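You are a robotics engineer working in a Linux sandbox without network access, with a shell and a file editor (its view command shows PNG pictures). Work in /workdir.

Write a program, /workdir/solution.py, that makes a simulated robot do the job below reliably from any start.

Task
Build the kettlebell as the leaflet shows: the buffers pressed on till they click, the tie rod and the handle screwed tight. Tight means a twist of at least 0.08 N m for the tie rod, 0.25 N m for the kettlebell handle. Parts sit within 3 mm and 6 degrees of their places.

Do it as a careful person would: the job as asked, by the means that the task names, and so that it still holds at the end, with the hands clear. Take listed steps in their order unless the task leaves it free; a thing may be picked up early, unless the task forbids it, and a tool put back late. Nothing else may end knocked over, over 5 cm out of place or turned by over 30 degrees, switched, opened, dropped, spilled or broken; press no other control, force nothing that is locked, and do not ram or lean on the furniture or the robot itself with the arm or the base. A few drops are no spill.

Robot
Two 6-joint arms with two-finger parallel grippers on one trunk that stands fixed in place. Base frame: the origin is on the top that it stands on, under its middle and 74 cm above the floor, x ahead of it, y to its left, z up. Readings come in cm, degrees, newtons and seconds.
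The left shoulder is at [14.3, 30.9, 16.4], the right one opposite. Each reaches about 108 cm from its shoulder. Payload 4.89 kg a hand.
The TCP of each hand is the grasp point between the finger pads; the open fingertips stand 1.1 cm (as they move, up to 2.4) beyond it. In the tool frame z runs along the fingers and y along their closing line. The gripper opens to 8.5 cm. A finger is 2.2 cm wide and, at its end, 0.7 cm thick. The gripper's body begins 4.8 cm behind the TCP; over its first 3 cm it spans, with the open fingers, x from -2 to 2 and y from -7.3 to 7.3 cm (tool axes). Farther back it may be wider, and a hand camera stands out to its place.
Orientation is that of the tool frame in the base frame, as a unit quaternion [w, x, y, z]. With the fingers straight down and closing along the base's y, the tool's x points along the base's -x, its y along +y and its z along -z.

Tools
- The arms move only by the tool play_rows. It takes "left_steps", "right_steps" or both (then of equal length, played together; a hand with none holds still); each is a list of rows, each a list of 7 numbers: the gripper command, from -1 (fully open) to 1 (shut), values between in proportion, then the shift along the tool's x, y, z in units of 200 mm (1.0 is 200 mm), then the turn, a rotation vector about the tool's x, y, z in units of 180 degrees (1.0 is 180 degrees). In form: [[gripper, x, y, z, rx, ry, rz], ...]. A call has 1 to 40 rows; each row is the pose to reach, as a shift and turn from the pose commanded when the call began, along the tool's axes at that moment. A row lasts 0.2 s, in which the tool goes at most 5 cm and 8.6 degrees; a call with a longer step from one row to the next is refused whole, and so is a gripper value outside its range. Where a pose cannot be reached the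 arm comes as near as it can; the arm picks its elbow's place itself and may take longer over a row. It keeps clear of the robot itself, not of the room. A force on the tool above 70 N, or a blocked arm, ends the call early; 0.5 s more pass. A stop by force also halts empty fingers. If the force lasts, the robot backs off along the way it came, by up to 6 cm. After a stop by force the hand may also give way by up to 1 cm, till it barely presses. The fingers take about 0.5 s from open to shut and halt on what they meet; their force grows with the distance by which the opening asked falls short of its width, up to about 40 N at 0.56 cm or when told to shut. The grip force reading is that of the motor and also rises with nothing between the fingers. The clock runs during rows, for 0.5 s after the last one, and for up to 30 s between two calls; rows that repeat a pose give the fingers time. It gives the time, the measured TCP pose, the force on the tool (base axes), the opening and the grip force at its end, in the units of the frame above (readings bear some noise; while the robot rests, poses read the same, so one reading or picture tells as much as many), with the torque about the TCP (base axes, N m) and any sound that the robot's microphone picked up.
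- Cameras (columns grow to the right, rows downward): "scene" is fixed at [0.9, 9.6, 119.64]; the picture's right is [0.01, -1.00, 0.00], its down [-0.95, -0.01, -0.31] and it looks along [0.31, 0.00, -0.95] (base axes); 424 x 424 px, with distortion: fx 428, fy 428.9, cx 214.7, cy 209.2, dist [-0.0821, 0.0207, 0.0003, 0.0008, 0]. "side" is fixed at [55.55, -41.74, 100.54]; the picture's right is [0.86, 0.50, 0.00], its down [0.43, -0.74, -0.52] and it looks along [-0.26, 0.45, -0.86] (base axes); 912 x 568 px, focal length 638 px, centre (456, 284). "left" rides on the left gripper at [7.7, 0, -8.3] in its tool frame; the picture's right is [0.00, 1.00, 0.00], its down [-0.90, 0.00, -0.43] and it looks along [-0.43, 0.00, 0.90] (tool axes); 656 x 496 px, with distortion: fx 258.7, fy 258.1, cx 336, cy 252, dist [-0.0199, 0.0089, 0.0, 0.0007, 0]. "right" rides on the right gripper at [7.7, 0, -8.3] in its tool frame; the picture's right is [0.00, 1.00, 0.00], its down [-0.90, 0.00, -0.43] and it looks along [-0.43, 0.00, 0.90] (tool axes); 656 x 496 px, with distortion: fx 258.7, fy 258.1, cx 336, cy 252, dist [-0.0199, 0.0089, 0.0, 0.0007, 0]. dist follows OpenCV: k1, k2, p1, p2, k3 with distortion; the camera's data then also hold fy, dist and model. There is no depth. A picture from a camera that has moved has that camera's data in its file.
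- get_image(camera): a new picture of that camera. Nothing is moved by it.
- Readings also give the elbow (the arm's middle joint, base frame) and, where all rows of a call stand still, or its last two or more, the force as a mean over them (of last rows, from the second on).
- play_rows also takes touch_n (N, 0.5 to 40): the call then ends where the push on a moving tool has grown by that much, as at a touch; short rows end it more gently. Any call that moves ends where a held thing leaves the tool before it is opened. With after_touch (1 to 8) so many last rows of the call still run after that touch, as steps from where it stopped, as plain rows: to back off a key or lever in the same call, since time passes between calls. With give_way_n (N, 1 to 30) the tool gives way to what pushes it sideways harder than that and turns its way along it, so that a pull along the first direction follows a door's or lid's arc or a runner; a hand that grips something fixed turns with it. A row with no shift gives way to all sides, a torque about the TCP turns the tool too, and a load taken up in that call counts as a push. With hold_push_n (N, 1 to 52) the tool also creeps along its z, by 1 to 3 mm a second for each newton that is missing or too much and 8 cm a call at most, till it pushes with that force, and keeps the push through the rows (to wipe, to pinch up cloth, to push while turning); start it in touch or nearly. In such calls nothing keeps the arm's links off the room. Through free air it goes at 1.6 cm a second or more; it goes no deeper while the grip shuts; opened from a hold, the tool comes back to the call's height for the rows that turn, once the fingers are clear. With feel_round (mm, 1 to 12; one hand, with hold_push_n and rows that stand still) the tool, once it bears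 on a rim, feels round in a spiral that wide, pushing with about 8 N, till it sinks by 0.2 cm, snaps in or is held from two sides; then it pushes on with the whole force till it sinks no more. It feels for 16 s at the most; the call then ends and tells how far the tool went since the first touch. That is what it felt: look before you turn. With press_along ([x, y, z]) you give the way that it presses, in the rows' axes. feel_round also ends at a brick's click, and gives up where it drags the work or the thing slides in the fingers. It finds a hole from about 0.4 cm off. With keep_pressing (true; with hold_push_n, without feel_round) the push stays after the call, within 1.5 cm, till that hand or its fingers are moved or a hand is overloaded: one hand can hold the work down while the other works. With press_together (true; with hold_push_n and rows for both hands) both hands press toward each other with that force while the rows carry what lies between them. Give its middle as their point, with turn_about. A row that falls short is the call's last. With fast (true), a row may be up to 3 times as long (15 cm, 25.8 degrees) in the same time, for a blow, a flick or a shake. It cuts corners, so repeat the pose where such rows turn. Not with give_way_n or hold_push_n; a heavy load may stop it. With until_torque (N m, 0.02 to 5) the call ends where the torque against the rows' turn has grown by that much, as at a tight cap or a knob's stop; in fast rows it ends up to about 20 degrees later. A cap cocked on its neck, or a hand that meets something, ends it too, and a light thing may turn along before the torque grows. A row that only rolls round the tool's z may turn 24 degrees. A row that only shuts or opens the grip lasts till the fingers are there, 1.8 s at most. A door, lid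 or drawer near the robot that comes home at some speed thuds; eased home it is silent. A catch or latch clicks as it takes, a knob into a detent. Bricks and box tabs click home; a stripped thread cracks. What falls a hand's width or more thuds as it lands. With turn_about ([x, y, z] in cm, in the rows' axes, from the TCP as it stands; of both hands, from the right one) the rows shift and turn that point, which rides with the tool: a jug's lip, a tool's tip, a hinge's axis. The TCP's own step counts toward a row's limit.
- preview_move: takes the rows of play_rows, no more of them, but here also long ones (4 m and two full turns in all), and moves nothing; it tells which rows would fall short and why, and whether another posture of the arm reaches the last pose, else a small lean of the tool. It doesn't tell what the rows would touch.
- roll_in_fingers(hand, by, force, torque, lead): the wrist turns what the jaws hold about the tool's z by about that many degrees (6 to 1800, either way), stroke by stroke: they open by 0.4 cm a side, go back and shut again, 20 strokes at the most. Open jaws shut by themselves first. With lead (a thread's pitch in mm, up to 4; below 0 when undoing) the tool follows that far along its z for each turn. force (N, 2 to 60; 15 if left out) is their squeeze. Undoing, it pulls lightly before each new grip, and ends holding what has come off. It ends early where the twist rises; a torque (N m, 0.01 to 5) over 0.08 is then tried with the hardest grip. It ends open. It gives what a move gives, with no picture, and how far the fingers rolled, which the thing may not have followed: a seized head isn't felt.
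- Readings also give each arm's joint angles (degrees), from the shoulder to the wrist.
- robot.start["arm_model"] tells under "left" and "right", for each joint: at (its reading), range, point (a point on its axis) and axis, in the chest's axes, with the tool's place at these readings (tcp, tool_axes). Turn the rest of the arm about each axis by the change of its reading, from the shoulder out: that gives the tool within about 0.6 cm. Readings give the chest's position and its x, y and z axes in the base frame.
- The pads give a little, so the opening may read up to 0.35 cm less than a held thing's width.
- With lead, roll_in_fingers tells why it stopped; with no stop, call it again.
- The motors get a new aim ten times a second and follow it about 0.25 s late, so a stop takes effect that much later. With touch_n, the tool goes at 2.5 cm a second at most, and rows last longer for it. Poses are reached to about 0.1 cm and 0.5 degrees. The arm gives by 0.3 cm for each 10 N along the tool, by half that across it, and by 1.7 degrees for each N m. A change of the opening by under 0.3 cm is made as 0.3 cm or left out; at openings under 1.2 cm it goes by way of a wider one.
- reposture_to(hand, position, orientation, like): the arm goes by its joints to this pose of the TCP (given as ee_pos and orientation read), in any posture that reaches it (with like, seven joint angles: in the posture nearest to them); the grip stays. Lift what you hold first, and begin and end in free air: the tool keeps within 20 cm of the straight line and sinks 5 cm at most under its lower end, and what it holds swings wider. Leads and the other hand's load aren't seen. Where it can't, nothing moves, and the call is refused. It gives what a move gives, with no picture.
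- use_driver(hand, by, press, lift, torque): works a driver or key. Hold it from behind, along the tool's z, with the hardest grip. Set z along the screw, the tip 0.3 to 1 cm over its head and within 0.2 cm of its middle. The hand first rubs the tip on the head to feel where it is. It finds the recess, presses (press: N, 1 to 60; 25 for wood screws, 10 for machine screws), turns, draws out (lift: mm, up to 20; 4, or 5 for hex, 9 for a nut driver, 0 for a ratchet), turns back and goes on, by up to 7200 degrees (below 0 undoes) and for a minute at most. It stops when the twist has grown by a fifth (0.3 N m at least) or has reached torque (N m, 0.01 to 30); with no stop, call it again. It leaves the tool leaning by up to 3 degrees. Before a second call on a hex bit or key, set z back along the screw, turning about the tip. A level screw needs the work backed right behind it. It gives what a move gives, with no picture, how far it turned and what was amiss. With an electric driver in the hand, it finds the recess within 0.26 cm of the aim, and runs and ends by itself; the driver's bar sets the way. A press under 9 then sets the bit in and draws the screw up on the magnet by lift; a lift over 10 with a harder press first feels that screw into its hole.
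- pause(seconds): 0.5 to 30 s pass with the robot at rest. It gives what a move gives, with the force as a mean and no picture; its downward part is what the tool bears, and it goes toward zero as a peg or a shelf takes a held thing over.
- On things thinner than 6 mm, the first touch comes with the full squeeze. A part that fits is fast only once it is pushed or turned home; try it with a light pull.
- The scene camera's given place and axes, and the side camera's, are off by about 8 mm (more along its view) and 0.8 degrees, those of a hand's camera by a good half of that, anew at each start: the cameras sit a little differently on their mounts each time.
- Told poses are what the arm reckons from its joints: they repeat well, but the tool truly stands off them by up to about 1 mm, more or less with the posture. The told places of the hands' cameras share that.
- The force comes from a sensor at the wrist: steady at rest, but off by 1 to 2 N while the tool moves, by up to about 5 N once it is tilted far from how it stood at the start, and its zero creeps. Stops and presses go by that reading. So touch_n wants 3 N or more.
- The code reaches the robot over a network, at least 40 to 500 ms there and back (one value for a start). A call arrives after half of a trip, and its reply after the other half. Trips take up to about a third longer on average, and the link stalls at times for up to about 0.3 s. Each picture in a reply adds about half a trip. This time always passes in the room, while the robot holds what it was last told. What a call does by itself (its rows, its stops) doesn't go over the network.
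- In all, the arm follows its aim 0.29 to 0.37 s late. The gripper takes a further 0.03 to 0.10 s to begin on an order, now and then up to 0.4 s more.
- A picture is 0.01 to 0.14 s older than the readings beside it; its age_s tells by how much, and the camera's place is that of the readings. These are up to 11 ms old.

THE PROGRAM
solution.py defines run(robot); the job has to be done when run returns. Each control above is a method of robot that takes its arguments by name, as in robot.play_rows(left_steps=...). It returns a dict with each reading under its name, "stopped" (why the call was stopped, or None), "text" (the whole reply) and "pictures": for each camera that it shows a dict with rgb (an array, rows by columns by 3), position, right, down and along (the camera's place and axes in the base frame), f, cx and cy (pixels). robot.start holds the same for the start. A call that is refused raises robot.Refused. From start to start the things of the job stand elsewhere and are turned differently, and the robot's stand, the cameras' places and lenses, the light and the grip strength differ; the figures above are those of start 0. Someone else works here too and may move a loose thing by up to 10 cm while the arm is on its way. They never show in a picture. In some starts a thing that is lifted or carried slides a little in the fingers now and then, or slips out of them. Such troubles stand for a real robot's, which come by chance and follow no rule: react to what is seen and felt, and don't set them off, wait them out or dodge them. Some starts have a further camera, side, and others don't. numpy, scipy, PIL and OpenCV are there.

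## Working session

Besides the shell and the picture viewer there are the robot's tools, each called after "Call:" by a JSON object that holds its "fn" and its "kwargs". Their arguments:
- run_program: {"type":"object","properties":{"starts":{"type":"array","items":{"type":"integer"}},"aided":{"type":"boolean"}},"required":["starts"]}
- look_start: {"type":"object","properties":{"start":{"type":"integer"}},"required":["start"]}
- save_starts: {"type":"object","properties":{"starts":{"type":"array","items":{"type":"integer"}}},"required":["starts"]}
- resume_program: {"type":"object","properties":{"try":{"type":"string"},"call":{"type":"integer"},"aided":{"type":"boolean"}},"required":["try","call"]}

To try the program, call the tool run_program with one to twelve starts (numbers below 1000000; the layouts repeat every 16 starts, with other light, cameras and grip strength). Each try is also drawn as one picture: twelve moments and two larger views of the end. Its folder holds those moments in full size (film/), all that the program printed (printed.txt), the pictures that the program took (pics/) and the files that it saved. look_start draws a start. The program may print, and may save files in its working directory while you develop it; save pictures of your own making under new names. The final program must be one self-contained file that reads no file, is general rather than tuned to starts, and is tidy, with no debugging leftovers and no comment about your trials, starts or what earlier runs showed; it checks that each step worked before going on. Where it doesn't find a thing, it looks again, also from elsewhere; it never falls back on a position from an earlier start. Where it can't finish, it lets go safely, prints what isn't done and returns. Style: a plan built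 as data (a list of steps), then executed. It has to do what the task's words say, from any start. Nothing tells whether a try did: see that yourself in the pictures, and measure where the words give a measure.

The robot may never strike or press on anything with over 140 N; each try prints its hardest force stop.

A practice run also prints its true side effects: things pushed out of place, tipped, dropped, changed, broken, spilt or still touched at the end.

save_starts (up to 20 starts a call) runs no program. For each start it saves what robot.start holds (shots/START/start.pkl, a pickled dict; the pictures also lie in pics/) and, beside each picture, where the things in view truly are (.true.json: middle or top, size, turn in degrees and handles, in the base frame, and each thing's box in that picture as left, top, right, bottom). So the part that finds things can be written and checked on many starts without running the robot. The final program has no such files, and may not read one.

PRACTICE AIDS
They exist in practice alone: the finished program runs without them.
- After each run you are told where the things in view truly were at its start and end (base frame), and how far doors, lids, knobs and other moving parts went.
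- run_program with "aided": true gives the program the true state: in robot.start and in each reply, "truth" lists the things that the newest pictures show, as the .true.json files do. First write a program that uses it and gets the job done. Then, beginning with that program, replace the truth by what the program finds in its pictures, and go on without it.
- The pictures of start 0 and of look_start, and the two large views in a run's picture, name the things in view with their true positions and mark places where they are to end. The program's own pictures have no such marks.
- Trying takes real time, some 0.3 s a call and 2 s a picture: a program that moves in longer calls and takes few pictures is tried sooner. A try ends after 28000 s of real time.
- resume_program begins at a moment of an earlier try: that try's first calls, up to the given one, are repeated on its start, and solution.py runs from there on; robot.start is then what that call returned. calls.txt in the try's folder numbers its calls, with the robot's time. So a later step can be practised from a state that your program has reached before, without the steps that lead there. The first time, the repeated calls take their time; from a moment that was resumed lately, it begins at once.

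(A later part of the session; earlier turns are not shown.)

```bash
cd /workdir; cat src/p2.py
```

```text
# ---------------------------------------------------------------- the parts
# An outline maps places of an eye (..., 1, 3) to points on a part's contours,
# their tangents, and whether they face the eye; all in the part's own frame.

SEAT_RING = 4.1
SEATS = SEAT_RING * heading(np.arange(0, 360, 60))


def edge(points, tangents, face, wall, graze=0.07):
    """A sharp edge between a face and a wall; left out where the wall shows as a mere sliver."""
    def outline(eye):
        ray = unit(eye - points)
        to_face, to_wall = dot(ray, face), dot(ray, wall)
        return points + 0 * ray, tangents + 0 * ray, (to_face * to_wall < 0) | (to_wall > graze)
    return outline


def rim(radius, z, face=1, wall=1, count=None, graze=0.07):
    """The edge of a face that looks up (1) or down (-1), at an outer (1) or inner (-1) wall."""
    out = heading(np.linspace(0, 360, count or round(14 + 7 * radius), endpoint=False))
    return edge(radius * out + z * Z, np.cross(Z, out), face * Z, wall * out, graze)


def hexagon(radius, z, face=1, wall=1):
    """The same for the rounded hexagon that runs at this distance round the six seats."""
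    angles, shares = [-15, 0, 15] + [30] * 7, np.r_[0, 0, 0, np.linspace(0, 1, 7)][:, None]
    out = np.vstack([heading(np.add(angles, 60 * k)) for k in range(6)])
    spine = np.vstack([SEATS[k - 1] + shares * (SEATS[k] - SEATS[k - 1]) for k in (1, 2, 3, 4, 5, 0)])
    return edge(spine + radius * out + z * Z, np.cross(Z, out), face * Z, wall * out)


def streak(a, b, count):
    """A straight line that shows from all sides."""
    return edge(np.linspace(a, b, count), unit(np.subtract(b, a)), Z, -Z)


def bar(points, radius):
    """Both silhouettes of a round bar along these points."""
    tangents = np.tile(unit(np.gradient(points, axis=0)), (2, 1))
    sides = np.repeat([[1], [-1]], len(points), axis=0)
    points = np.tile(points, (2, 1))

    def outline(eye):
        ray = eye - points
        ray = ray - tangents * dot(ray, tangents)[..., None]
        sine = (radius / length(ray)[..., None]).clip(max=1)
        out = sine * unit(ray) + sides * np.sqrt(1 - sine ** 2) * np.cross(tangents, unit(ray))
        return points + radius * out, tangents + 0 * ray, sine[..., 0] < 0.8
    return outline


def barrel(radius, low, high, count):
    return bar(np.linspace(low * Z, high * Z, count), radius)


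def dome(radius, centre, low, high):
    """The silhouette of a ball, between two heights."""
    cosines, sines, _ = heading(np.arange(0, 360, 4)).T[..., None]

    def outline(eye):
        ray = eye - centre * Z
        sine = (radius / length(ray)[..., None]).clip(max=1)
        u = unit(np.cross(ray, X))
        v = np.cross(unit(ray), u)
        out = sine * unit(ray) + np.sqrt(1 - sine ** 2) * (cosines * u + sines * v)
        points = centre * Z + radius * out
        return points, cosines * v - sines * u, (points[..., 2] > low) & (points[..., 2] < high)
    return outline


def screened(z, clear, inner):
    """What shows of an outline past the plane at height z. The test `clear` is given the eye's
    height over that plane and the radius at which each line of sight crosses it."""
    def outline(eye):
        points, tangents, seen = inner(eye)
        crossing = points + (eye - points) * (z - points[..., 2:]) / (eye[..., 2:] - points[..., 2:])
        return points, tangents, seen & clear(eye[..., 2] - z, length(crossing[..., :2]))
    return outline


def moved(inner, by):
    def outline(eye):
        points, tangents, seen = inner(eye - by)
        return points + by, tangents, seen
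    return outline


def joined(*outlines):
    def outline(eye):
        points, tangents, seen = zip(*(part(eye) for part in outlines))
        return np.concatenate(points, -2), np.concatenate(tangents, -2), np.concatenate(seen, -1)
    return outline


def handle_loop(count):
    """The middle line of the handle's bar, a trapezium with round corners, from boss to boss."""
    slant = 12.44
    corners = (((3.53, 0, 3.74), 2.06, -90, -slant), ((3.21, 0, 6.74), 3.01, -slant, 90))
    half = np.vstack([(2.6, 0, 1.68), *(centre + radius * heading(np.linspace(a, b, 12))[:, [0, 2, 1]]
                                        for centre, radius, a, b in corners)])
    line = np.vstack([half, half[::-1] * [-1, 1, 1]])
    run = np.r_[0, np.cumsum(length(np.diff(line, axis=0)))]
    return np.transpose([np.interp(np.linspace(0, run[-1], count), run, c) for c in line.T])


def red(r, g, b, white):
    return r > 1.6 * np.maximum(g, b) + 5


def yellow(r, g, b, white):
    return (g > 1.3 * b + 3) & (r > 0.95 * g) & (r < 1.5 * g)


def blue(r, g, b, white):
    return (b > 1.7 * r + 5) & (b > 1.3 * g)


def dark(r, g, b, white):
    return np.maximum(r, b) < 0.55 * white


def any_colour(r, g, b, white):
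    return g >= 0


def grey(r, g, b, white):
    return (np.abs(r - b) < 0.25 * g) & (g > 0.25 * white)


@dataclass(eq=False)
class Kind:
    name: str
    outline: object
    tint: object          # tells the pixels that have its colour
    core: np.ndarray      # points inside it
    body: np.ndarray      # balls that cover it
    radius: float         # it stays within this of its z axis
    rests: tuple          # how it can rest, best first, each with the turn that brings it round
    telltale: object = None   # the outline that tells its two ends apart
    sheen: object = None      # lines across which its brightness changes, which show best when it lies

    @property
    def middle(self):
        return self.core.mean(axis=0)

    @property
    def flip(self):
        """The move that swaps its ends."""
        return Pose(2 * self.middle, about(0, 180))

    def shines(self, pose):
        return self.sheen is not None and 45 < pose.lean < 135


@dataclass(eq=False)
class Thing:
    """A part; its pose is in the frame of the robot, the tool that holds it or the base it is in."""
    kind: Kind
    pose: Pose
    proof: float = 0   # how much speaks for its ends being this way round

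    @property
    def middle(self):
        return self.pose @ self.kind.middle

    @property
    def balls(self):
        return placed(self.kind.body, self.pose)


def placed(balls, pose):
    return np.c_[pose @ balls[:, :3], balls[:, 3]]


def lying(pitch, z):
    return Pose(z * Z, about(0, pitch))


def girdle(radius, z, size, count):
    return np.c_[radius * heading(np.arange(count) * 360 / count) + z * Z, np.full(count, size)]


HOLE = rim(1.77, 2.8, wall=-1, count=18)
TUBE_TOP = joined(rim(1.285, 5.6), rim(0.83, 5.6, wall=-1))
WEIGHT_TOP = joined(rim(1.68, 6.85), rim(0.57, 7.42, count=12))
BUFFER_TOP = rim(1.155, 1.14, count=30, graze=1)
BOWL = joined(rim(8.18, 6.6, graze=0.35), dome(8.18, 6.6, 1, 6.6), rim(7.66, 6.6, wall=-1))
SOCKET = screened(6.6, lambda over, radius: radius < 7.5,
                  joined(hexagon(2.17, 4.4, wall=-1), rim(0.5, 2.4, wall=-1)))
PIN = screened(6.85, lambda over, radius: (over > 0) | (radius > 1.8),
               joined(barrel(0.57, 7, 7.3, 3), rim(0.57, 7.42, count=16, graze=1)))
PIN_HOLE = screened(-2, lambda over, radius: over < 0, rim(0.62, 0, face=-1, wall=-1))
ROD_TIP = joined(barrel(0.475, 14.2, 15.7, 5), rim(0.35, 16.1, count=22))
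BENCH = joined(streak((0, -118.5, 0), (-80, -118.5, 0), 30), streak((0, -118.5, 0), (0, 0, 0), 40),
               streak((0, 0, 0), (-80, 0, 0), 30), streak((-80, -118.5, 0), (-80, 0, 0), 30),
               streak((-20.6, -80.8, 0), (-20.6, -39, 0), 20))

BASE = Kind(
    "base",
    joined(BOWL, SOCKET),
    dark, girdle(5.5, 5, 0, 8)[:, :3], np.vstack([girdle(7.45, 5.85, 0.95, 40), girdle(5.6, 3.4, 2, 16)]),
    8.2, ((Pose(), 60),))
CARRIER = Kind(
    "carrier",
    joined(hexagon(2.09, 2.8), hexagon(2.05, 0, face=-1), TUBE_TOP, *(moved(HOLE, seat) for seat in SEATS)),
    yellow, girdle(1.9, 2.5, 0, 6)[:, :3],
    np.vstack([girdle(4.6, 1.5, 1.9, 12), beads(((0, 0, 1.5), (0, 0, 4.5), 1.5))]), 6.2, ((Pose(), 60),))
WEIGHT = Kind(
    "weight",
    joined(WEIGHT_TOP, barrel(1.69, 0.6, 6.4, 9), rim(1.67, 0.03, face=-1)),
    grey, np.array([2 * Z, 4.88 * Z]), beads(((0, 0, 1.5), (0, 0, 5.8), 1.85)), 1.7,
    ((Pose(), 0), (lying(90, 1.69), 180)), PIN,
    joined(*(barrel(radius, 0.9, 6, 6) for radius in (0.3, 0.75, 1.2))))
BUFFER = Kind(
    "buffer",
    joined(BUFFER_TOP, rim(1.16, 0.05, face=-1, count=30, graze=1), barrel(1.19, 0.4, 0.8, 2)),
    red, np.array([0.59 * Z]), girdle(0.5, 0.6, 0.8, 5), 1.2,
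    ((Pose(), 0), (lying(90, 1.19), 180)), PIN_HOLE)
ROD = Kind(
    "tie rod",
    joined(barrel(0.75, 2.5, 12.3, 22), rim(0.75, 1.27, face=-1, count=30), ROD_TIP),
    yellow, np.array([5.5 * Z, 8.4 * Z]), beads(((0, 0, 0.9), (0, 0, 15.4), 0.85)), 0.75,
    ((Pose(), 0), (lying(90, 0.75), 180)), ROD_TIP)
SHELL = Kind(
    "shell",
    joined(dome(8.14, 0.74, 1.0, 8.0), rim(2.167, 9.85), rim(0.54, 9.85, wall=-1)),
    blue, girdle(4.5, 5, 0, 6)[:, :3],
    np.vstack([girdle(4.3, 3.2, 3.8, 8), [[0, 0, 5, 4], [0, 0, 8, 2.6]]]), 8.2, ((Pose(), 0),))
HANDLE = Kind(
    "handle",
    joined(bar(handle_loop(56), 1.277), barrel(2.03, 0.2, 0.4, 2), rim(2.03, 0, face=-1), rim(2.03, 2.96)),
    dark, handle_loop(12), np.vstack([np.c_[handle_loop(24), np.full(24, 1.4)], [0, 0, 1.5, 2.3]]), 8.1,
    ((lying(96.4, 2.4), 360), (Pose(), 180)))


# ---------------------------------------------------------------- seeing

def grain(image):
    """How sure an edge is near each pixel, as a vector at twice its normal's angle."""
    image = cv2.GaussianBlur(image, (0, 0), 0.7)
    gx, gy = (cv2.Sobel(image, -1, *order, scale=1 / 8) for order in ((1, 0), (0, 1)))
    xx, yy, xy = dot(gx, gx), dot(gy, gy), dot(gx, gy)
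    return cv2.GaussianBlur(np.dstack([xx - yy, 2 * xy]) / (xx + yy + 4)[..., None], (0, 0), 1.3)


class View:
    """A picture of a hand camera, with the tools' poses and a coarse depth map of what hides things."""
    CELL = 4

    def __init__(self, picture, hand, tools, mounts):
        self.hand, self.tools, self.mounts = hand, tools, mounts
        self.image = cv2.GaussianBlur(picture["rgb"].astype(np.float32), (0, 0), 0.6)
        self.grain = grain(self.image)
        self.focus = np.array([picture["f"], picture.get("fy", picture["f"])])
        self.centre = np.array([picture["cx"], picture["cy"]])
        self.lens = np.array(picture.get("dist", np.zeros(5)))
        self.size = np.array(self.image.shape[1::-1])
        self.white = np.percentile(self.image[::8, ::8, 1], 85)
        cells = np.mgrid[:self.size[1] // self.CELL + 1, :self.size[0] // self.CELL + 1][::-1]
        flat = ((np.dstack(cells) + 0.5) * self.CELL - self.centre) / self.focus
        self.rays = unit(np.dstack([flat, np.ones(flat.shape[:2])])).astype(np.float32)
        self.depth = np.full(flat.shape[:2], np.inf)

    def behind(self, balls):
        """The same view, with whatever lies behind these balls counted as hidden."""
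        centres, radii = self.camera.inverse() @ balls[:, :3], balls[:, 3]
        ahead = centres[:, 2] > np.maximum(radii, 0.5 * length(centres) - radii)
        along = self.rays @ centres[ahead].T.astype(np.float32)
        hit = along > np.sqrt(dot(centres, centres)[ahead] - radii[ahead] ** 2)
        view = copy.copy(self)
        view.depth = np.minimum(self.depth, np.where(hit, along, np.inf).min(axis=-1, initial=np.inf))
        return view

    def bare(self):
        """The same view, with nothing counted as hidden."""
        view = copy.copy(self)
        view.depth = np.full_like(self.depth, np.inf)
        return view

    @property
    def camera(self):
        return self.tools[self.hand] @ self.mounts[self.hand]

    def project(self, points):
        """Pixels of points in the camera's frame, and whether they are in plain view."""
        flat = (points[..., :2] / points[..., 2:].clip(1)).clip(-3, 3)
        x, y, square = flat[..., :1], flat[..., 1:], dot(flat, flat)[..., None]
        k1, k2, p1, p2, k3 = self.lens
        flat = flat * (1 + square * (k1 + square * (k2 + square * k3)) + 2 * p1 * y + 2 * p2 * x)
        pixels = (flat + square * [p2, p1]) * self.focus + self.centre
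        inside = np.all((pixels > 4) & (pixels < self.size - 5), axis=-1) & (points[..., 2] > 1)
        return pixels, inside & (self.pick(self.depth, pixels / self.CELL - 0.5) > length(points))

    @staticmethod
    def pick(image, pixels):
        column, row = np.moveaxis(np.rint(pixels).astype(int), -1, 0)
        return image[row.clip(0, image.shape[0] - 1), column.clip(0, image.shape[1] - 1)]

    def trace(self, outline, pose, camera=None):
        """Pixels, normals and visibility of an outline; the pose may have many places."""
        camera = camera or self.camera
        eye = ((camera.p - pose.p) @ pose.R)[..., None, :]
        points, tangents, seen = outline(eye)
        R = pose.R.T @ camera.R
        points, tangents = (points - eye) @ R, tangents @ R
        pixels, clear = self.project(points)
        along = tangents[..., :2] * points[..., 2:] - points[..., :2] * tangents[..., 2:]
        return pixels, unit(along)[..., ::-1] * [1, -1], seen & clear

    def tinted(self, tint):
        return tint(*np.moveaxis(self.image, -1, 0), self.white)

    def shows(self, tint, point):
        """Whether the picture has this colour at a point."""
        return tint(*self.pick(self.image, self.project(self.camera.inverse() @ point)[0]), self.white)

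    def edges(self, pixels, normals, span):
        """Offsets along the normals to the best edges within a span, and whether there is one."""
        offsets = np.arange(-span - 1.5, span + 1.6, 0.25)
        line = pixels[:, None] + offsets[:, None] * normals[:, None]
        side = normals[:, None, ::-1] * [1, -1]
        profile = sum(cv2.remap(self.image, (line + k * side).astype(np.float32), None, cv2.INTER_LINEAR,
                                borderMode=cv2.BORDER_REPLICATE) for k in (-1, 0, 1)) / 3
        slope = 4 * length(ndimage.gaussian_filter1d(profile, 2, axis=1, order=1))
        before, here, after = slope[:, 5:-7], slope[:, 6:-6], slope[:, 7:-5]
        merit = here * ((here > before) & (here >= after)) / (1 + (1.5 * offsets[6:-6] / span) ** 2)
        best = np.arange(len(pixels)), merit.argmax(axis=1)
        shift = (after - before)[best] / np.maximum((2 * here - before - after)[best], 1e-6) / 8
        return offsets[6:-6][best[1]] + shift.clip(-0.2, 0.2), (merit[best] > 0) & (here[best] > 2)


def nudged(pose, x):
    """A pose shifted by x[:3] and turned by x[3:], about its own origin."""
    return Pose(pose.p + x[:3], turn(x[3:6]) @ pose.R)


def adjust(views, trace, spread, spans):
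    """Finds the numbers x, each 0 give or take its spread, for which trace(view, x) lies on
    the pictures' edges. Also gives, for each view, the points seen and those on an edge."""
    spread = np.array(spread, float)
    x, steps = np.zeros(len(spread)), np.diag(spread)[spread > 0]
    for span in spans:
        misses, slopes, counts = [np.zeros(0)], [steps[:0, spread > 0]], []
        for view in views:
            pixels, normals, seen = trace(view, x)
            offsets, found = view.edges(pixels, normals, span)
            use = seen & found
            misses.append(offsets[use])
            slopes.append(np.transpose([1e3 * dot(trace(view, x + step / 1e3)[0] - pixels, normals)[use]
                                        for step in steps]))
            counts.append((seen.sum(), (use & (np.abs(offsets) < 0.8)).sum()))
        miss, slope = np.concatenate(misses), np.vstack(slopes)
        scaled, move = x[spread > 0] / spread[spread > 0], np.zeros(len(steps))
        for _ in range(10):
            weighted = slope.T / (0.3 + (span / 5) ** 2) / (1 + ((miss - slope @ move) * 5 / span) ** 2)
            move = np.linalg.solve(weighted @ slope + np.eye(len(steps)), weighted @ miss - scaled)
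        x = x + move @ steps
    return x, np.reshape(counts, (-1, 2))


def support(counts):
    """The share of an outline's points that lie on edges; few points count for less."""
    seen, matched = counts.sum(axis=0)
    return matched / (seen + 8)


def fit(views, outline, pose, spread, spans=(5, 3, 2, 1.5)):
    """The pose near a guess that puts an outline on the pictures' edges, and its support."""
    x, counts = adjust(views, lambda view, x: view.trace(outline, nudged(pose, x)), spread, spans)
    return nudged(pose, x), support(counts)


def ends_swapped(views, thing):
    """Adds up what pictures show of a part's telltale, and swaps its ends if that speaks against them."""
    def evidence(pose):
        _, counts = adjust(views, lambda view, x: view.trace(thing.kind.telltale, nudged(pose, x)),
                           (0.05, 0.05, 0, 0, 0, 0), (2, 1.5))
        return counts[:, 1].sum() - 0.6 * counts[:, 0].sum()

    if thing.kind.telltale is None or (thing.pose.lean < 10 and thing.kind is not BUFFER):
        return False
    swapped = thing.pose @ thing.kind.flip
    thing.proof += evidence(thing.pose) - evidence(swapped)
    if thing.proof >= -1:
        return False
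    thing.pose, thing.proof = swapped, -thing.proof
    return True


def top_is_smooth(view, pose):
    """Whether a weight that seems upright shows no pin, in a picture from close above."""
    area = np.vstack([radius * heading(np.arange(0, 360, 20)) + 7.2 * Z for radius in (0.3, 0.55, 0.8)])
    pixels, _ = view.project(view.camera.inverse() @ (pose @ area))
    return length(view.pick(view.grain, pixels)).mean() < 0.2


def likeness(views, outline, middle, places, R):
    """How well an outline, at each of many places, runs along edges."""
    total, count = np.zeros((2, len(places)))
    for view in views:
        shown = np.flatnonzero(view.project(view.camera.inverse() @ (places + R @ middle))[1])
        for some in np.array_split(shown, len(shown) // 2000 + 1):
            pixels, normals, seen = view.trace(outline, Pose(places[some], R))
            nx, ny = np.moveaxis(normals, -1, 0)
            cosine, sine = np.moveaxis(view.pick(view.grain, pixels), -1, 0)
            total[some] += dot(cosine * (nx * nx - ny * ny) + sine * 2 * nx * ny, seen)
            count[some] += seen.sum(axis=-1)
    return total / (count + 20)


def table_grid(low, high, cell):
    return np.dstack(np.meshgrid(*map(np.arange, low, high, (cell, cell)), 0, indexing="ij"))


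def settle(views, kind, guess, spread, thorough):
    """The best pose near a guess, and how sure that is; if thorough, from many starts round it."""
    starts = [0 * Z, *(0.7 * heading(np.arange(0, 360, 60))), *(1.3 * heading(np.arange(30, 390, 30)))]
    best = guess, 0
    for start in starts if thorough else starts[:1]:
        pose, sure = fit(views, kind.outline, guess.shifted(start), spread)
        if kind.shines(pose):
            sheen = likeness(views, kind.sheen, kind.middle, pose.p[None], pose.R)[0]
            sure *= np.clip(2.2 * sheen, 0.7 if len(views) == 1 else 0, 1)   # one picture may miss it
        if sure > best[1] + 0.04:
            best = pose, sure
        if sure > (0.65 if kind.shines(pose) else 0.45) or best[1] < 0.12:
            break
    return best


def guesses(views, kind, rest, period, low, high):
    """Rough poses in which a kind may rest between two corners, each after its score.
    Its colour narrows down the places and turns; among these its outline decides."""
    cell, margin = 0.5, 20
    grid = table_grid(np.subtract(low, margin * cell), np.add(high, margin * cell), cell)
    grid = grid + (rest @ kind.middle) * Z
    hits, looks = np.zeros((2, *grid.shape[:2]))
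    for view in views:
        pixels, seen = view.project(view.camera.inverse() @ grid)
        hits += seen & view.pick(view.tinted(kind.tint), pixels)
        looks += seen
    hull = hits / (looks + 0.1)
    if kind.tint is dark:
        hull += 0.25 - ndimage.uniform_filter(hull, 61).clip(0.25)
    outline = joined(kind.outline, kind.sheen) if kind.shines(rest) else kind.outline
    places = grid[margin:-margin, margin:-margin]
    best, turns = np.zeros((2, *places.shape[:2]))
    for yaw in np.arange(0, max(period, 1), 7.5 if kind.radius > 2 or kind is ROD else 15):
        R = about(2, yaw) @ rest.R
        cells = np.rint((kind.core - kind.middle) @ R[:2].T / cell).astype(int) + margin
        gate = np.mean([hull[i:i + len(best), j:j + best.shape[1]] for i, j in cells], axis=0) > 0.7
        score = np.zeros(best.shape)
        score[gate] = likeness(views, outline, kind.middle, places[gate] - R @ kind.middle, R)
        turns[score > best], best = yaw, np.maximum(best, score)
    for peak in map(tuple, np.argwhere((best > 0.08) & (best == ndimage.maximum_filter(best, 7)))):
        R = about(2, turns[peak]) @ rest.R
        yield best[peak], Pose(places[peak] - R @ kind.middle, R)


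def leading(scored, count):
    return [pose for _, pose in sorted(scored, key=lambda each: -each[0])[:count]]


def search(views, kind, low, high, tries, rests=slice(None)):
    """Poses of a kind on the table, in some or all of its rests, each with how sure it is."""
    return [settle(views, kind, guess, (1, 1, 0, 0, 0, 8 * bool(period)), kind.shines(guess))
            for rest, period in kind.rests[rests]
            for guess in leading(guesses(views, kind, rest, period, low, high), tries)]


def search_aloft(views, kind, low, high, pitches, possible):
    """The same for a part that has fallen on other things, and so may be at any height and pitch."""
    kind, found = replace(kind, tint=any_colour) if kind is WEIGHT else kind, []
    for pitch in pitches:
        R, period = about(0, pitch), 360 if pitch % 90 else 180 if pitch else kind.rests[0][1]
        rests = [Pose(z * Z - R @ kind.middle, R) for z in np.arange(2, 12, 1.2 if pitch else 0.6)]
        scored = [each for rest in rests for each in guesses(views, kind, rest, period, low, high)]
        starts = []
        for guess in leading(scored, None):
            if possible(Thing(kind, guess)) and all(guess.gap(start)[0] > 1.5 for start in starts):
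                starts.append(guess)
        found += [settle(views, kind, guess, (1, 1, 1, 10, 10, 8 * bool(period)), bool(pitch))
                  for guess in starts[:4]]
    return found


def bench_corner(views):
    places = table_grid((56, 46), (82, 80), 0.5).reshape(-1, 3)
    score = likeness(views, BENCH, np.array([-40, -60, 0]), places, np.eye(3))
    return places[score.argmax(), :2] if score.max() > 0.25 else None


def calibrated(views, mount, outline, pose):
    """The mount of a camera, and the pose of an upright thing that it saw from many sides."""
    def trace(view, x):
        camera = view.tools[view.hand] @ nudged(mount, x[6:])
        return view.trace(outline, nudged(pose, x), camera=camera)

    spread = (1, 1, 0, 0, 0, 5, 0.5, 0.5, 0.5, 0.6, 0.6, 0.6)
    x, counts = adjust(views, trace, spread, (12, 8, 6, 4, 3, 2, 1.5, 1.5))
    return nudged(mount, x[6:]), nudged(pose, x), counts
```

```bash
cd /workdir; cat src/p3.py
```

```text
# ---------------------------------------------------------------- driving the arms

ROW_SHIFT, ROW_TURN, ROWS_PER_CALL = 4.5, 8.0, 20
POSE_NOISE = np.diag([0.04] * 3 + [math.radians(0.22)] * 3) ** 2


class Arms:
    """Plays poses as rows. Rows count from the commanded pose, which no reading tells,
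    so a Kalman filter keeps track of it (the aim)."""

    def __init__(self, robot):
        self.robot, self.reading = robot, robot.start
        self.aim, self.doubt = {}, {}
        self.clicks = 0   # the fits that were heard to click home, less those that popped off again
        self.grip = {hand: 1 - 2 * min(self.opening(hand) / FULL_OPENING, 1) for hand in HANDS}
        for hand in HANDS:
            self.reset_aim(hand)

    def pose(self, hand):
        w, *xyz = self.reading[hand + "_orientation"]
        return Pose(self.reading[hand + "_ee_pos"], Rotation.from_quat([*xyz, w]).as_matrix())

    def joints(self, hand):
        return np.delete(self.reading[hand + "_joint angles"], 2)

    def opening(self, hand):
        return self.reading[hand + "_width"]

    def force(self, hand):
        return np.array(self.reading[hand + "_force"])

    def torque(self, hand):
        return np.array(self.reading[hand + "_torque"])

    def reset_aim(self, hand):
        self.aim[hand], self.doubt[hand] = self.pose(hand), 2 * POSE_NOISE

    def advance_aim(self, hand, target, free):
        carry = np.eye(6)
        carry[:3, 3:] = np.cross(np.eye(3), target.p - self.aim[hand].p).T
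        doubt = carry @ self.doubt[hand] @ carry.T + 0.02 * POSE_NOISE
        if free:
            seen = self.pose(hand)
            miss = np.r_[seen.p - target.p, np.radians(turn_vector(seen.R @ target.R.T))]
            gain = doubt @ np.linalg.inv(doubt + POSE_NOISE)
            fix, doubt = gain @ miss, doubt - gain @ doubt
            target = Pose(target.p + fix[:3], turn(np.degrees(fix[3:])) @ target.R)
        self.aim[hand], self.doubt[hand] = target, doubt

    def rows(self, hand, poses):
        steps = (self.aim[hand].inverse() @ pose for pose in poses)
        return {hand + "_steps": [[self.grip[hand], *np.r_[step.p / 20, turn_vector(step.R) / 180].tolist()]
                                  for step in steps]}

    def reaches(self, hand, poses):
        return not poses or "fall short" not in self.robot.preview_move(**self.rows(hand, poses))["text"]

    def play(self, hand, poses, free=True, **options):
        """One call; `free` says that the tool touches nothing. Returns why it stopped, or None."""
        self.reading = self.robot.play_rows(**self.rows(hand, poses), **options)
        start, stopped = self.aim[hand], self.reading["stopped"]
        heard = " ".join(re.findall(r"heard.*", self.reading["text"]))
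        self.clicks += bool(re.search("snap|click", heard)) - ("pop" in heard)
        if stopped and "left the tool" in stopped:
            self.reset_aim(hand)
            raise Setback("the part slipped out of the fingers")
        distance, angle = self.pose(hand).gap(poses[-1])
        if stopped and "row's line" in stopped:
            way = poses[-1].p - start.p
            share = (self.pose(hand).p - start.p) @ way / max(way @ way, 1e-6)
            self.advance_aim(hand, start.toward(poses[-1], share), free=False)
        elif stopped or "hold_push_n" in options or "give_way_n" in options:
            self.reset_aim(hand)
        elif free and (distance > 0.8 or angle > 2.5):
            self.reset_aim(hand)
            raise NoWay("the arm fell short")
        else:
            self.advance_aim(hand, poses[-1], free)
        return stopped

    def follow(self, hand, poses, **options):
        calls = math.ceil(len(poses) / ROWS_PER_CALL)
        for k in range(calls):
            stopped = self.play(hand, poses[k * len(poses) // calls:(k + 1) * len(poses) // calls],
                                **options)
            if stopped:
                return stopped
        return None

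    def line(self, hand, target, step=ROW_SHIFT, **options):
        distance, angle = self.aim[hand].gap(target)
        count = max(1, math.ceil(max(distance / step, angle / ROW_TURN)))
        poses = [self.aim[hand].toward(target, k / count) for k in range(1, count + 1)]
        return self.follow(hand, poses + [target], **options)

    def move(self, hand, target, step=ROW_SHIFT, **options):
        """A line that has to be played to its end."""
        if self.line(hand, target, step, **options):
            raise Setback("the hand met something", self.pose(hand).p)

    def rise(self, hand, by):
        self.move(hand, self.aim[hand].raised(by), step=2.5)

    def jaws(self, hand, opening):
        """Opens the fingers to this width; 0 grips."""
        self.grip[hand] = 1 - 2 * opening / FULL_OPENING
        self.play(hand, [self.aim[hand]] * 2, free=False)

    def roll(self, hand, **options):
        """Rolls what is between the fingers; returns how far, and whether it has come tight."""
        self.reading = self.robot.roll_in_fingers(hand=hand, **options)
        self.reset_aim(hand)
        return abs(self.reading.get("fingers rolled", 0)), "rose to the torque" in self.reading["text"]


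def joint_line(a, b, step=4):
    return np.linspace(a, b, max(2, math.ceil(np.abs(b - a).max() / step) + 1))


def refuges():
    """Postures in which an idle arm can wait, with its hand high."""
    shapes = ((-35, 115, 80), (-15, 95, 80), (5, 75, 80), (25, 55, 80), (0, 50, 50), (10, 25, 125))
    return np.array([[q1, q2, q3, q4, 90, 0] for q1 in range(-75, 91, 15) for q2, q3, q4 in shapes], float)


@dataclass
class Way:
    """Tool poses that are free to go through, how good that way is, and what it is for."""
    hand: str
    poses: list
    merit: float
    purpose: object


def best_of(ways):
    return sorted(filter(None, ways), key=lambda way: -way.merit)[:40]


class Mover:
    """Finds and plays free paths, and has the other arm make way."""
    ARM_GAP, LEAST_BERTH, ROOM_GAP, THING_GAP, CLOSE_GAP, HIGH_FLOOR = 1.5, 2.5, 1.0, 2.0, 0.4, 18.0

    def __init__(self, arms, obstacles):
        self.arms, self.obstacles = arms, obstacles
        self.room, self.floor = Room(), self.HIGH_FLOOR
        self.load = {hand: NO_BALLS for hand in HANDS}
        self.refuges = refuges()
        self.fixed = {hand: np.vstack([MAST, self.balls(OTHER[hand], np.zeros(6))[0, :COLUMN]])
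                      for hand in HANDS}

    def balls(self, hand, q, opening=None):
        """An arm as it is now, or empty with this opening."""
        load = self.load[hand] if opening is None else NO_BALLS
        return arm_balls(hand, q, np.vstack([PALM, finger_balls(opening or self.arms.opening(hand)), load]))

    def standing(self, hand):
        return self.balls(hand, self.arms.joints(hand))[0]

    def slack(self, hand, q, opening=None, ignore=()):
        """For each posture, the spare room toward the robot, the room's bounds, the things and the
        floor of travel. Given an opening, it is that of a hand at work close to things."""
        balls = self.balls(hand, q, opening)
        moving = balls[:, COLUMN:]
        own = balls[:, WRIST + 2:, None] - balls[:, None, :FOREARM_END - 5] * [1, 1, 1, -1]
        robot = np.minimum((length(own[..., :3]) - own[..., 3]).min(axis=(1, 2)),
                           ball_gaps(moving, self.fixed[hand]))
        things = ball_gaps(moving, self.obstacles(ignore)) - (self.CLOSE_GAP if opening else self.THING_GAP)
        height = (balls[..., 2] - balls[..., 3])[:, FOREARM_END:].min(axis=1)
        return np.c_[robot - self.ARM_GAP, self.room.gaps(moving) - self.ROOM_GAP, things,
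                     20 * height if opening else height - self.floor]

    def way(self, hand, poses, opening=None, ignore=(), cost=0, purpose=None, snug=False):
        """The way through these poses, the better the roomier and nearer it is; None unless free.
        A snug way may all but graze the things."""
        postures = [joints_for(hand, pose) for pose in poses]
        if any(q is None for q in postures) or np.abs(np.diff(postures, axis=0)).max(initial=0) > 120:
            return None
        slack = self.slack(hand, np.array(postures), opening, ignore).min(axis=0)
        slack[-2] += snug * (self.CLOSE_GAP - 0.1)
        trip = np.abs(postures[0] - self.arms.joints(hand))
        merit = slack.clip(max=2.5).sum() - trip.max() / 150 - trip[1] / 100 - cost
        return Way(hand, poses, merit, purpose) if slack.min() >= 0 else None

    def paths(self, hand, a, b):
        """Joint paths from a to b: straight, then over raised or drawn-in postures."""
        ends = tool_poses(hand, np.array([a, b]))
        yield joint_line(a, b)
        for rise in (3, 7, 12, 18, 26):
            top = max(end.p[2] for end in ends) + rise - 3
            vias = [joints_for(hand, end.raised(max(0, top - end.p[2]))) for end in ends]
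            if all(via is not None for via in vias):
                middle = (vias[0] + vias[1]) / 2
                for bow in (0, 15, -15, 30, -30):
                    stops = [a, vias[0], middle + bow * np.array([0, 1, -1, 0, 0, 0]), vias[1], b]
                    yield np.vstack([joint_line(p, q)[:-1] for p, q in zip(stops, stops[1:])
                                     if np.abs(p - q).max() > 0.01] + [b])
        for via in self.refuges[np.argsort(np.abs(self.refuges - (a + b) / 2)[:, :3].sum(axis=1))]:
            via = np.r_[via[:5], (a[5] + b[5]) / 2]
            yield np.vstack([joint_line(a, via)[:-1], joint_line(via, b)])

    def route(self, hand, goal, avoid=None):
        """A free joint path to the goal, or None. No part of it is tighter than its ends."""
        start = self.arms.joints(hand)
        ends = self.slack(hand, np.array([start, goal]))
        least = ends.min(axis=0).clip(max=0) - 0.3
        least[-2] = max(least[-2], -self.THING_GAP - 0.3)
        if ends[1, :-2].min() < -0.5:
            return None
        if avoid is not None and ball_gaps(self.balls(hand, goal), avoid)[0] < self.ARM_GAP:
            return None
        for path in self.paths(hand, start, goal):
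            if np.any((path < JOINT_RANGE[0] - 3) | (path > JOINT_RANGE[1] + 3)):
                continue
            if np.all(self.slack(hand, path) >= least):
                gaps = [9] if avoid is None else ball_gaps(self.balls(hand, path), avoid)
                if min(gaps) >= min(self.ARM_GAP, gaps[0] - 0.3):
                    return path
        return None

    def hiding_places(self, hand, postures, berth=6):
        """The postures of the other arm that keep out of these, by a berth if they can; nearest first."""
        other = OTHER[hand]
        here = self.arms.joints(other)
        swept = self.balls(hand, postures).reshape(-1, 4)
        swept = swept[swept[:, 3] > 0.8]
        places = self.refuges[self.slack(other, self.refuges).min(axis=1) > 1]
        places[:, 5] = here[5]
        places = np.vstack([here, places[np.argsort(np.abs(places - here)[:, :4].sum(axis=1))]])
        balls = self.balls(other, places)
        gaps = ball_gaps(balls[:, COLUMN:], swept)
        return places[gaps >= np.clip(gaps.max() - 0.3, self.LEAST_BERTH, berth)]

    def can_clear(self, way):
        return len(self.hiding_places(way.hand, [joints_for(way.hand, pose) for pose in way.poses])) > 0

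    def make_way(self, hand, postures, berth=6):
        """Gets the other arm clear of these postures; returns whether that could be done."""
        other = OTHER[hand]
        for place in self.hiding_places(hand, postures, berth)[:6]:
            if np.allclose(place, self.arms.joints(other)):
                return True
            path = self.route(other, place, avoid=self.standing(hand))
            if path is not None:
                self.drive(other, path)
                return True
        return False

    def stand_off(self, hand):
        """Takes an arm well away from the other one."""
        self.make_way(OTHER[hand], self.arms.joints(OTHER[hand]), berth=20)

    def drive(self, hand, path):
        fine = np.vstack([joint_line(p, q, 0.4)[1:] for p, q in zip(path, path[1:])])
        poses = tool_poses(hand, fine)
        rows, last = [], self.arms.aim[hand]
        for pose, after in zip(poses, poses[1:]):
            distance, angle = last.gap(after)
            if distance > ROW_SHIFT or angle > ROW_TURN:
                rows.append(last := pose)
        if self.arms.follow(hand, rows + [poses[-1]] * 2):
            raise Setback("the arm met something", self.arms.pose(hand).p)

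    def travel(self, hand, target, then=(), past=False):
        """Takes the tool to a pose. The other arm makes way, for the poses in `then` too.
        Where it can't, or is to be passed where it stands, the path goes round it."""
        postures = [joints_for(hand, pose) for pose in (target, *then)]
        path = None if any(q is None for q in postures) else self.route(hand, postures[0])
        if path is not None and (past or not self.make_way(hand, np.vstack([path[3::2], *postures]))):
            clear = past or self.make_way(hand, np.array(postures))
            path = self.route(hand, postures[0], self.standing(OTHER[hand])) if clear else None
        if path is None:
            raise NoWay("there is no free way")
        try:
            self.drive(hand, path)
        except NoWay:
            if not past:
                self.stand_off(OTHER[hand])
            raise

    def enter(self, ways, past=False):
        """Travels to the start of the best way that can be got to, and returns that way or None."""
        for way in best_of(ways):
            try:
                self.travel(way.hand, way.poses[0], way.poses[1:], past)
                if self.arms.reaches(way.hand, way.poses[1:]):
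                    return way
            except NoWay:
                continue
        return None
```

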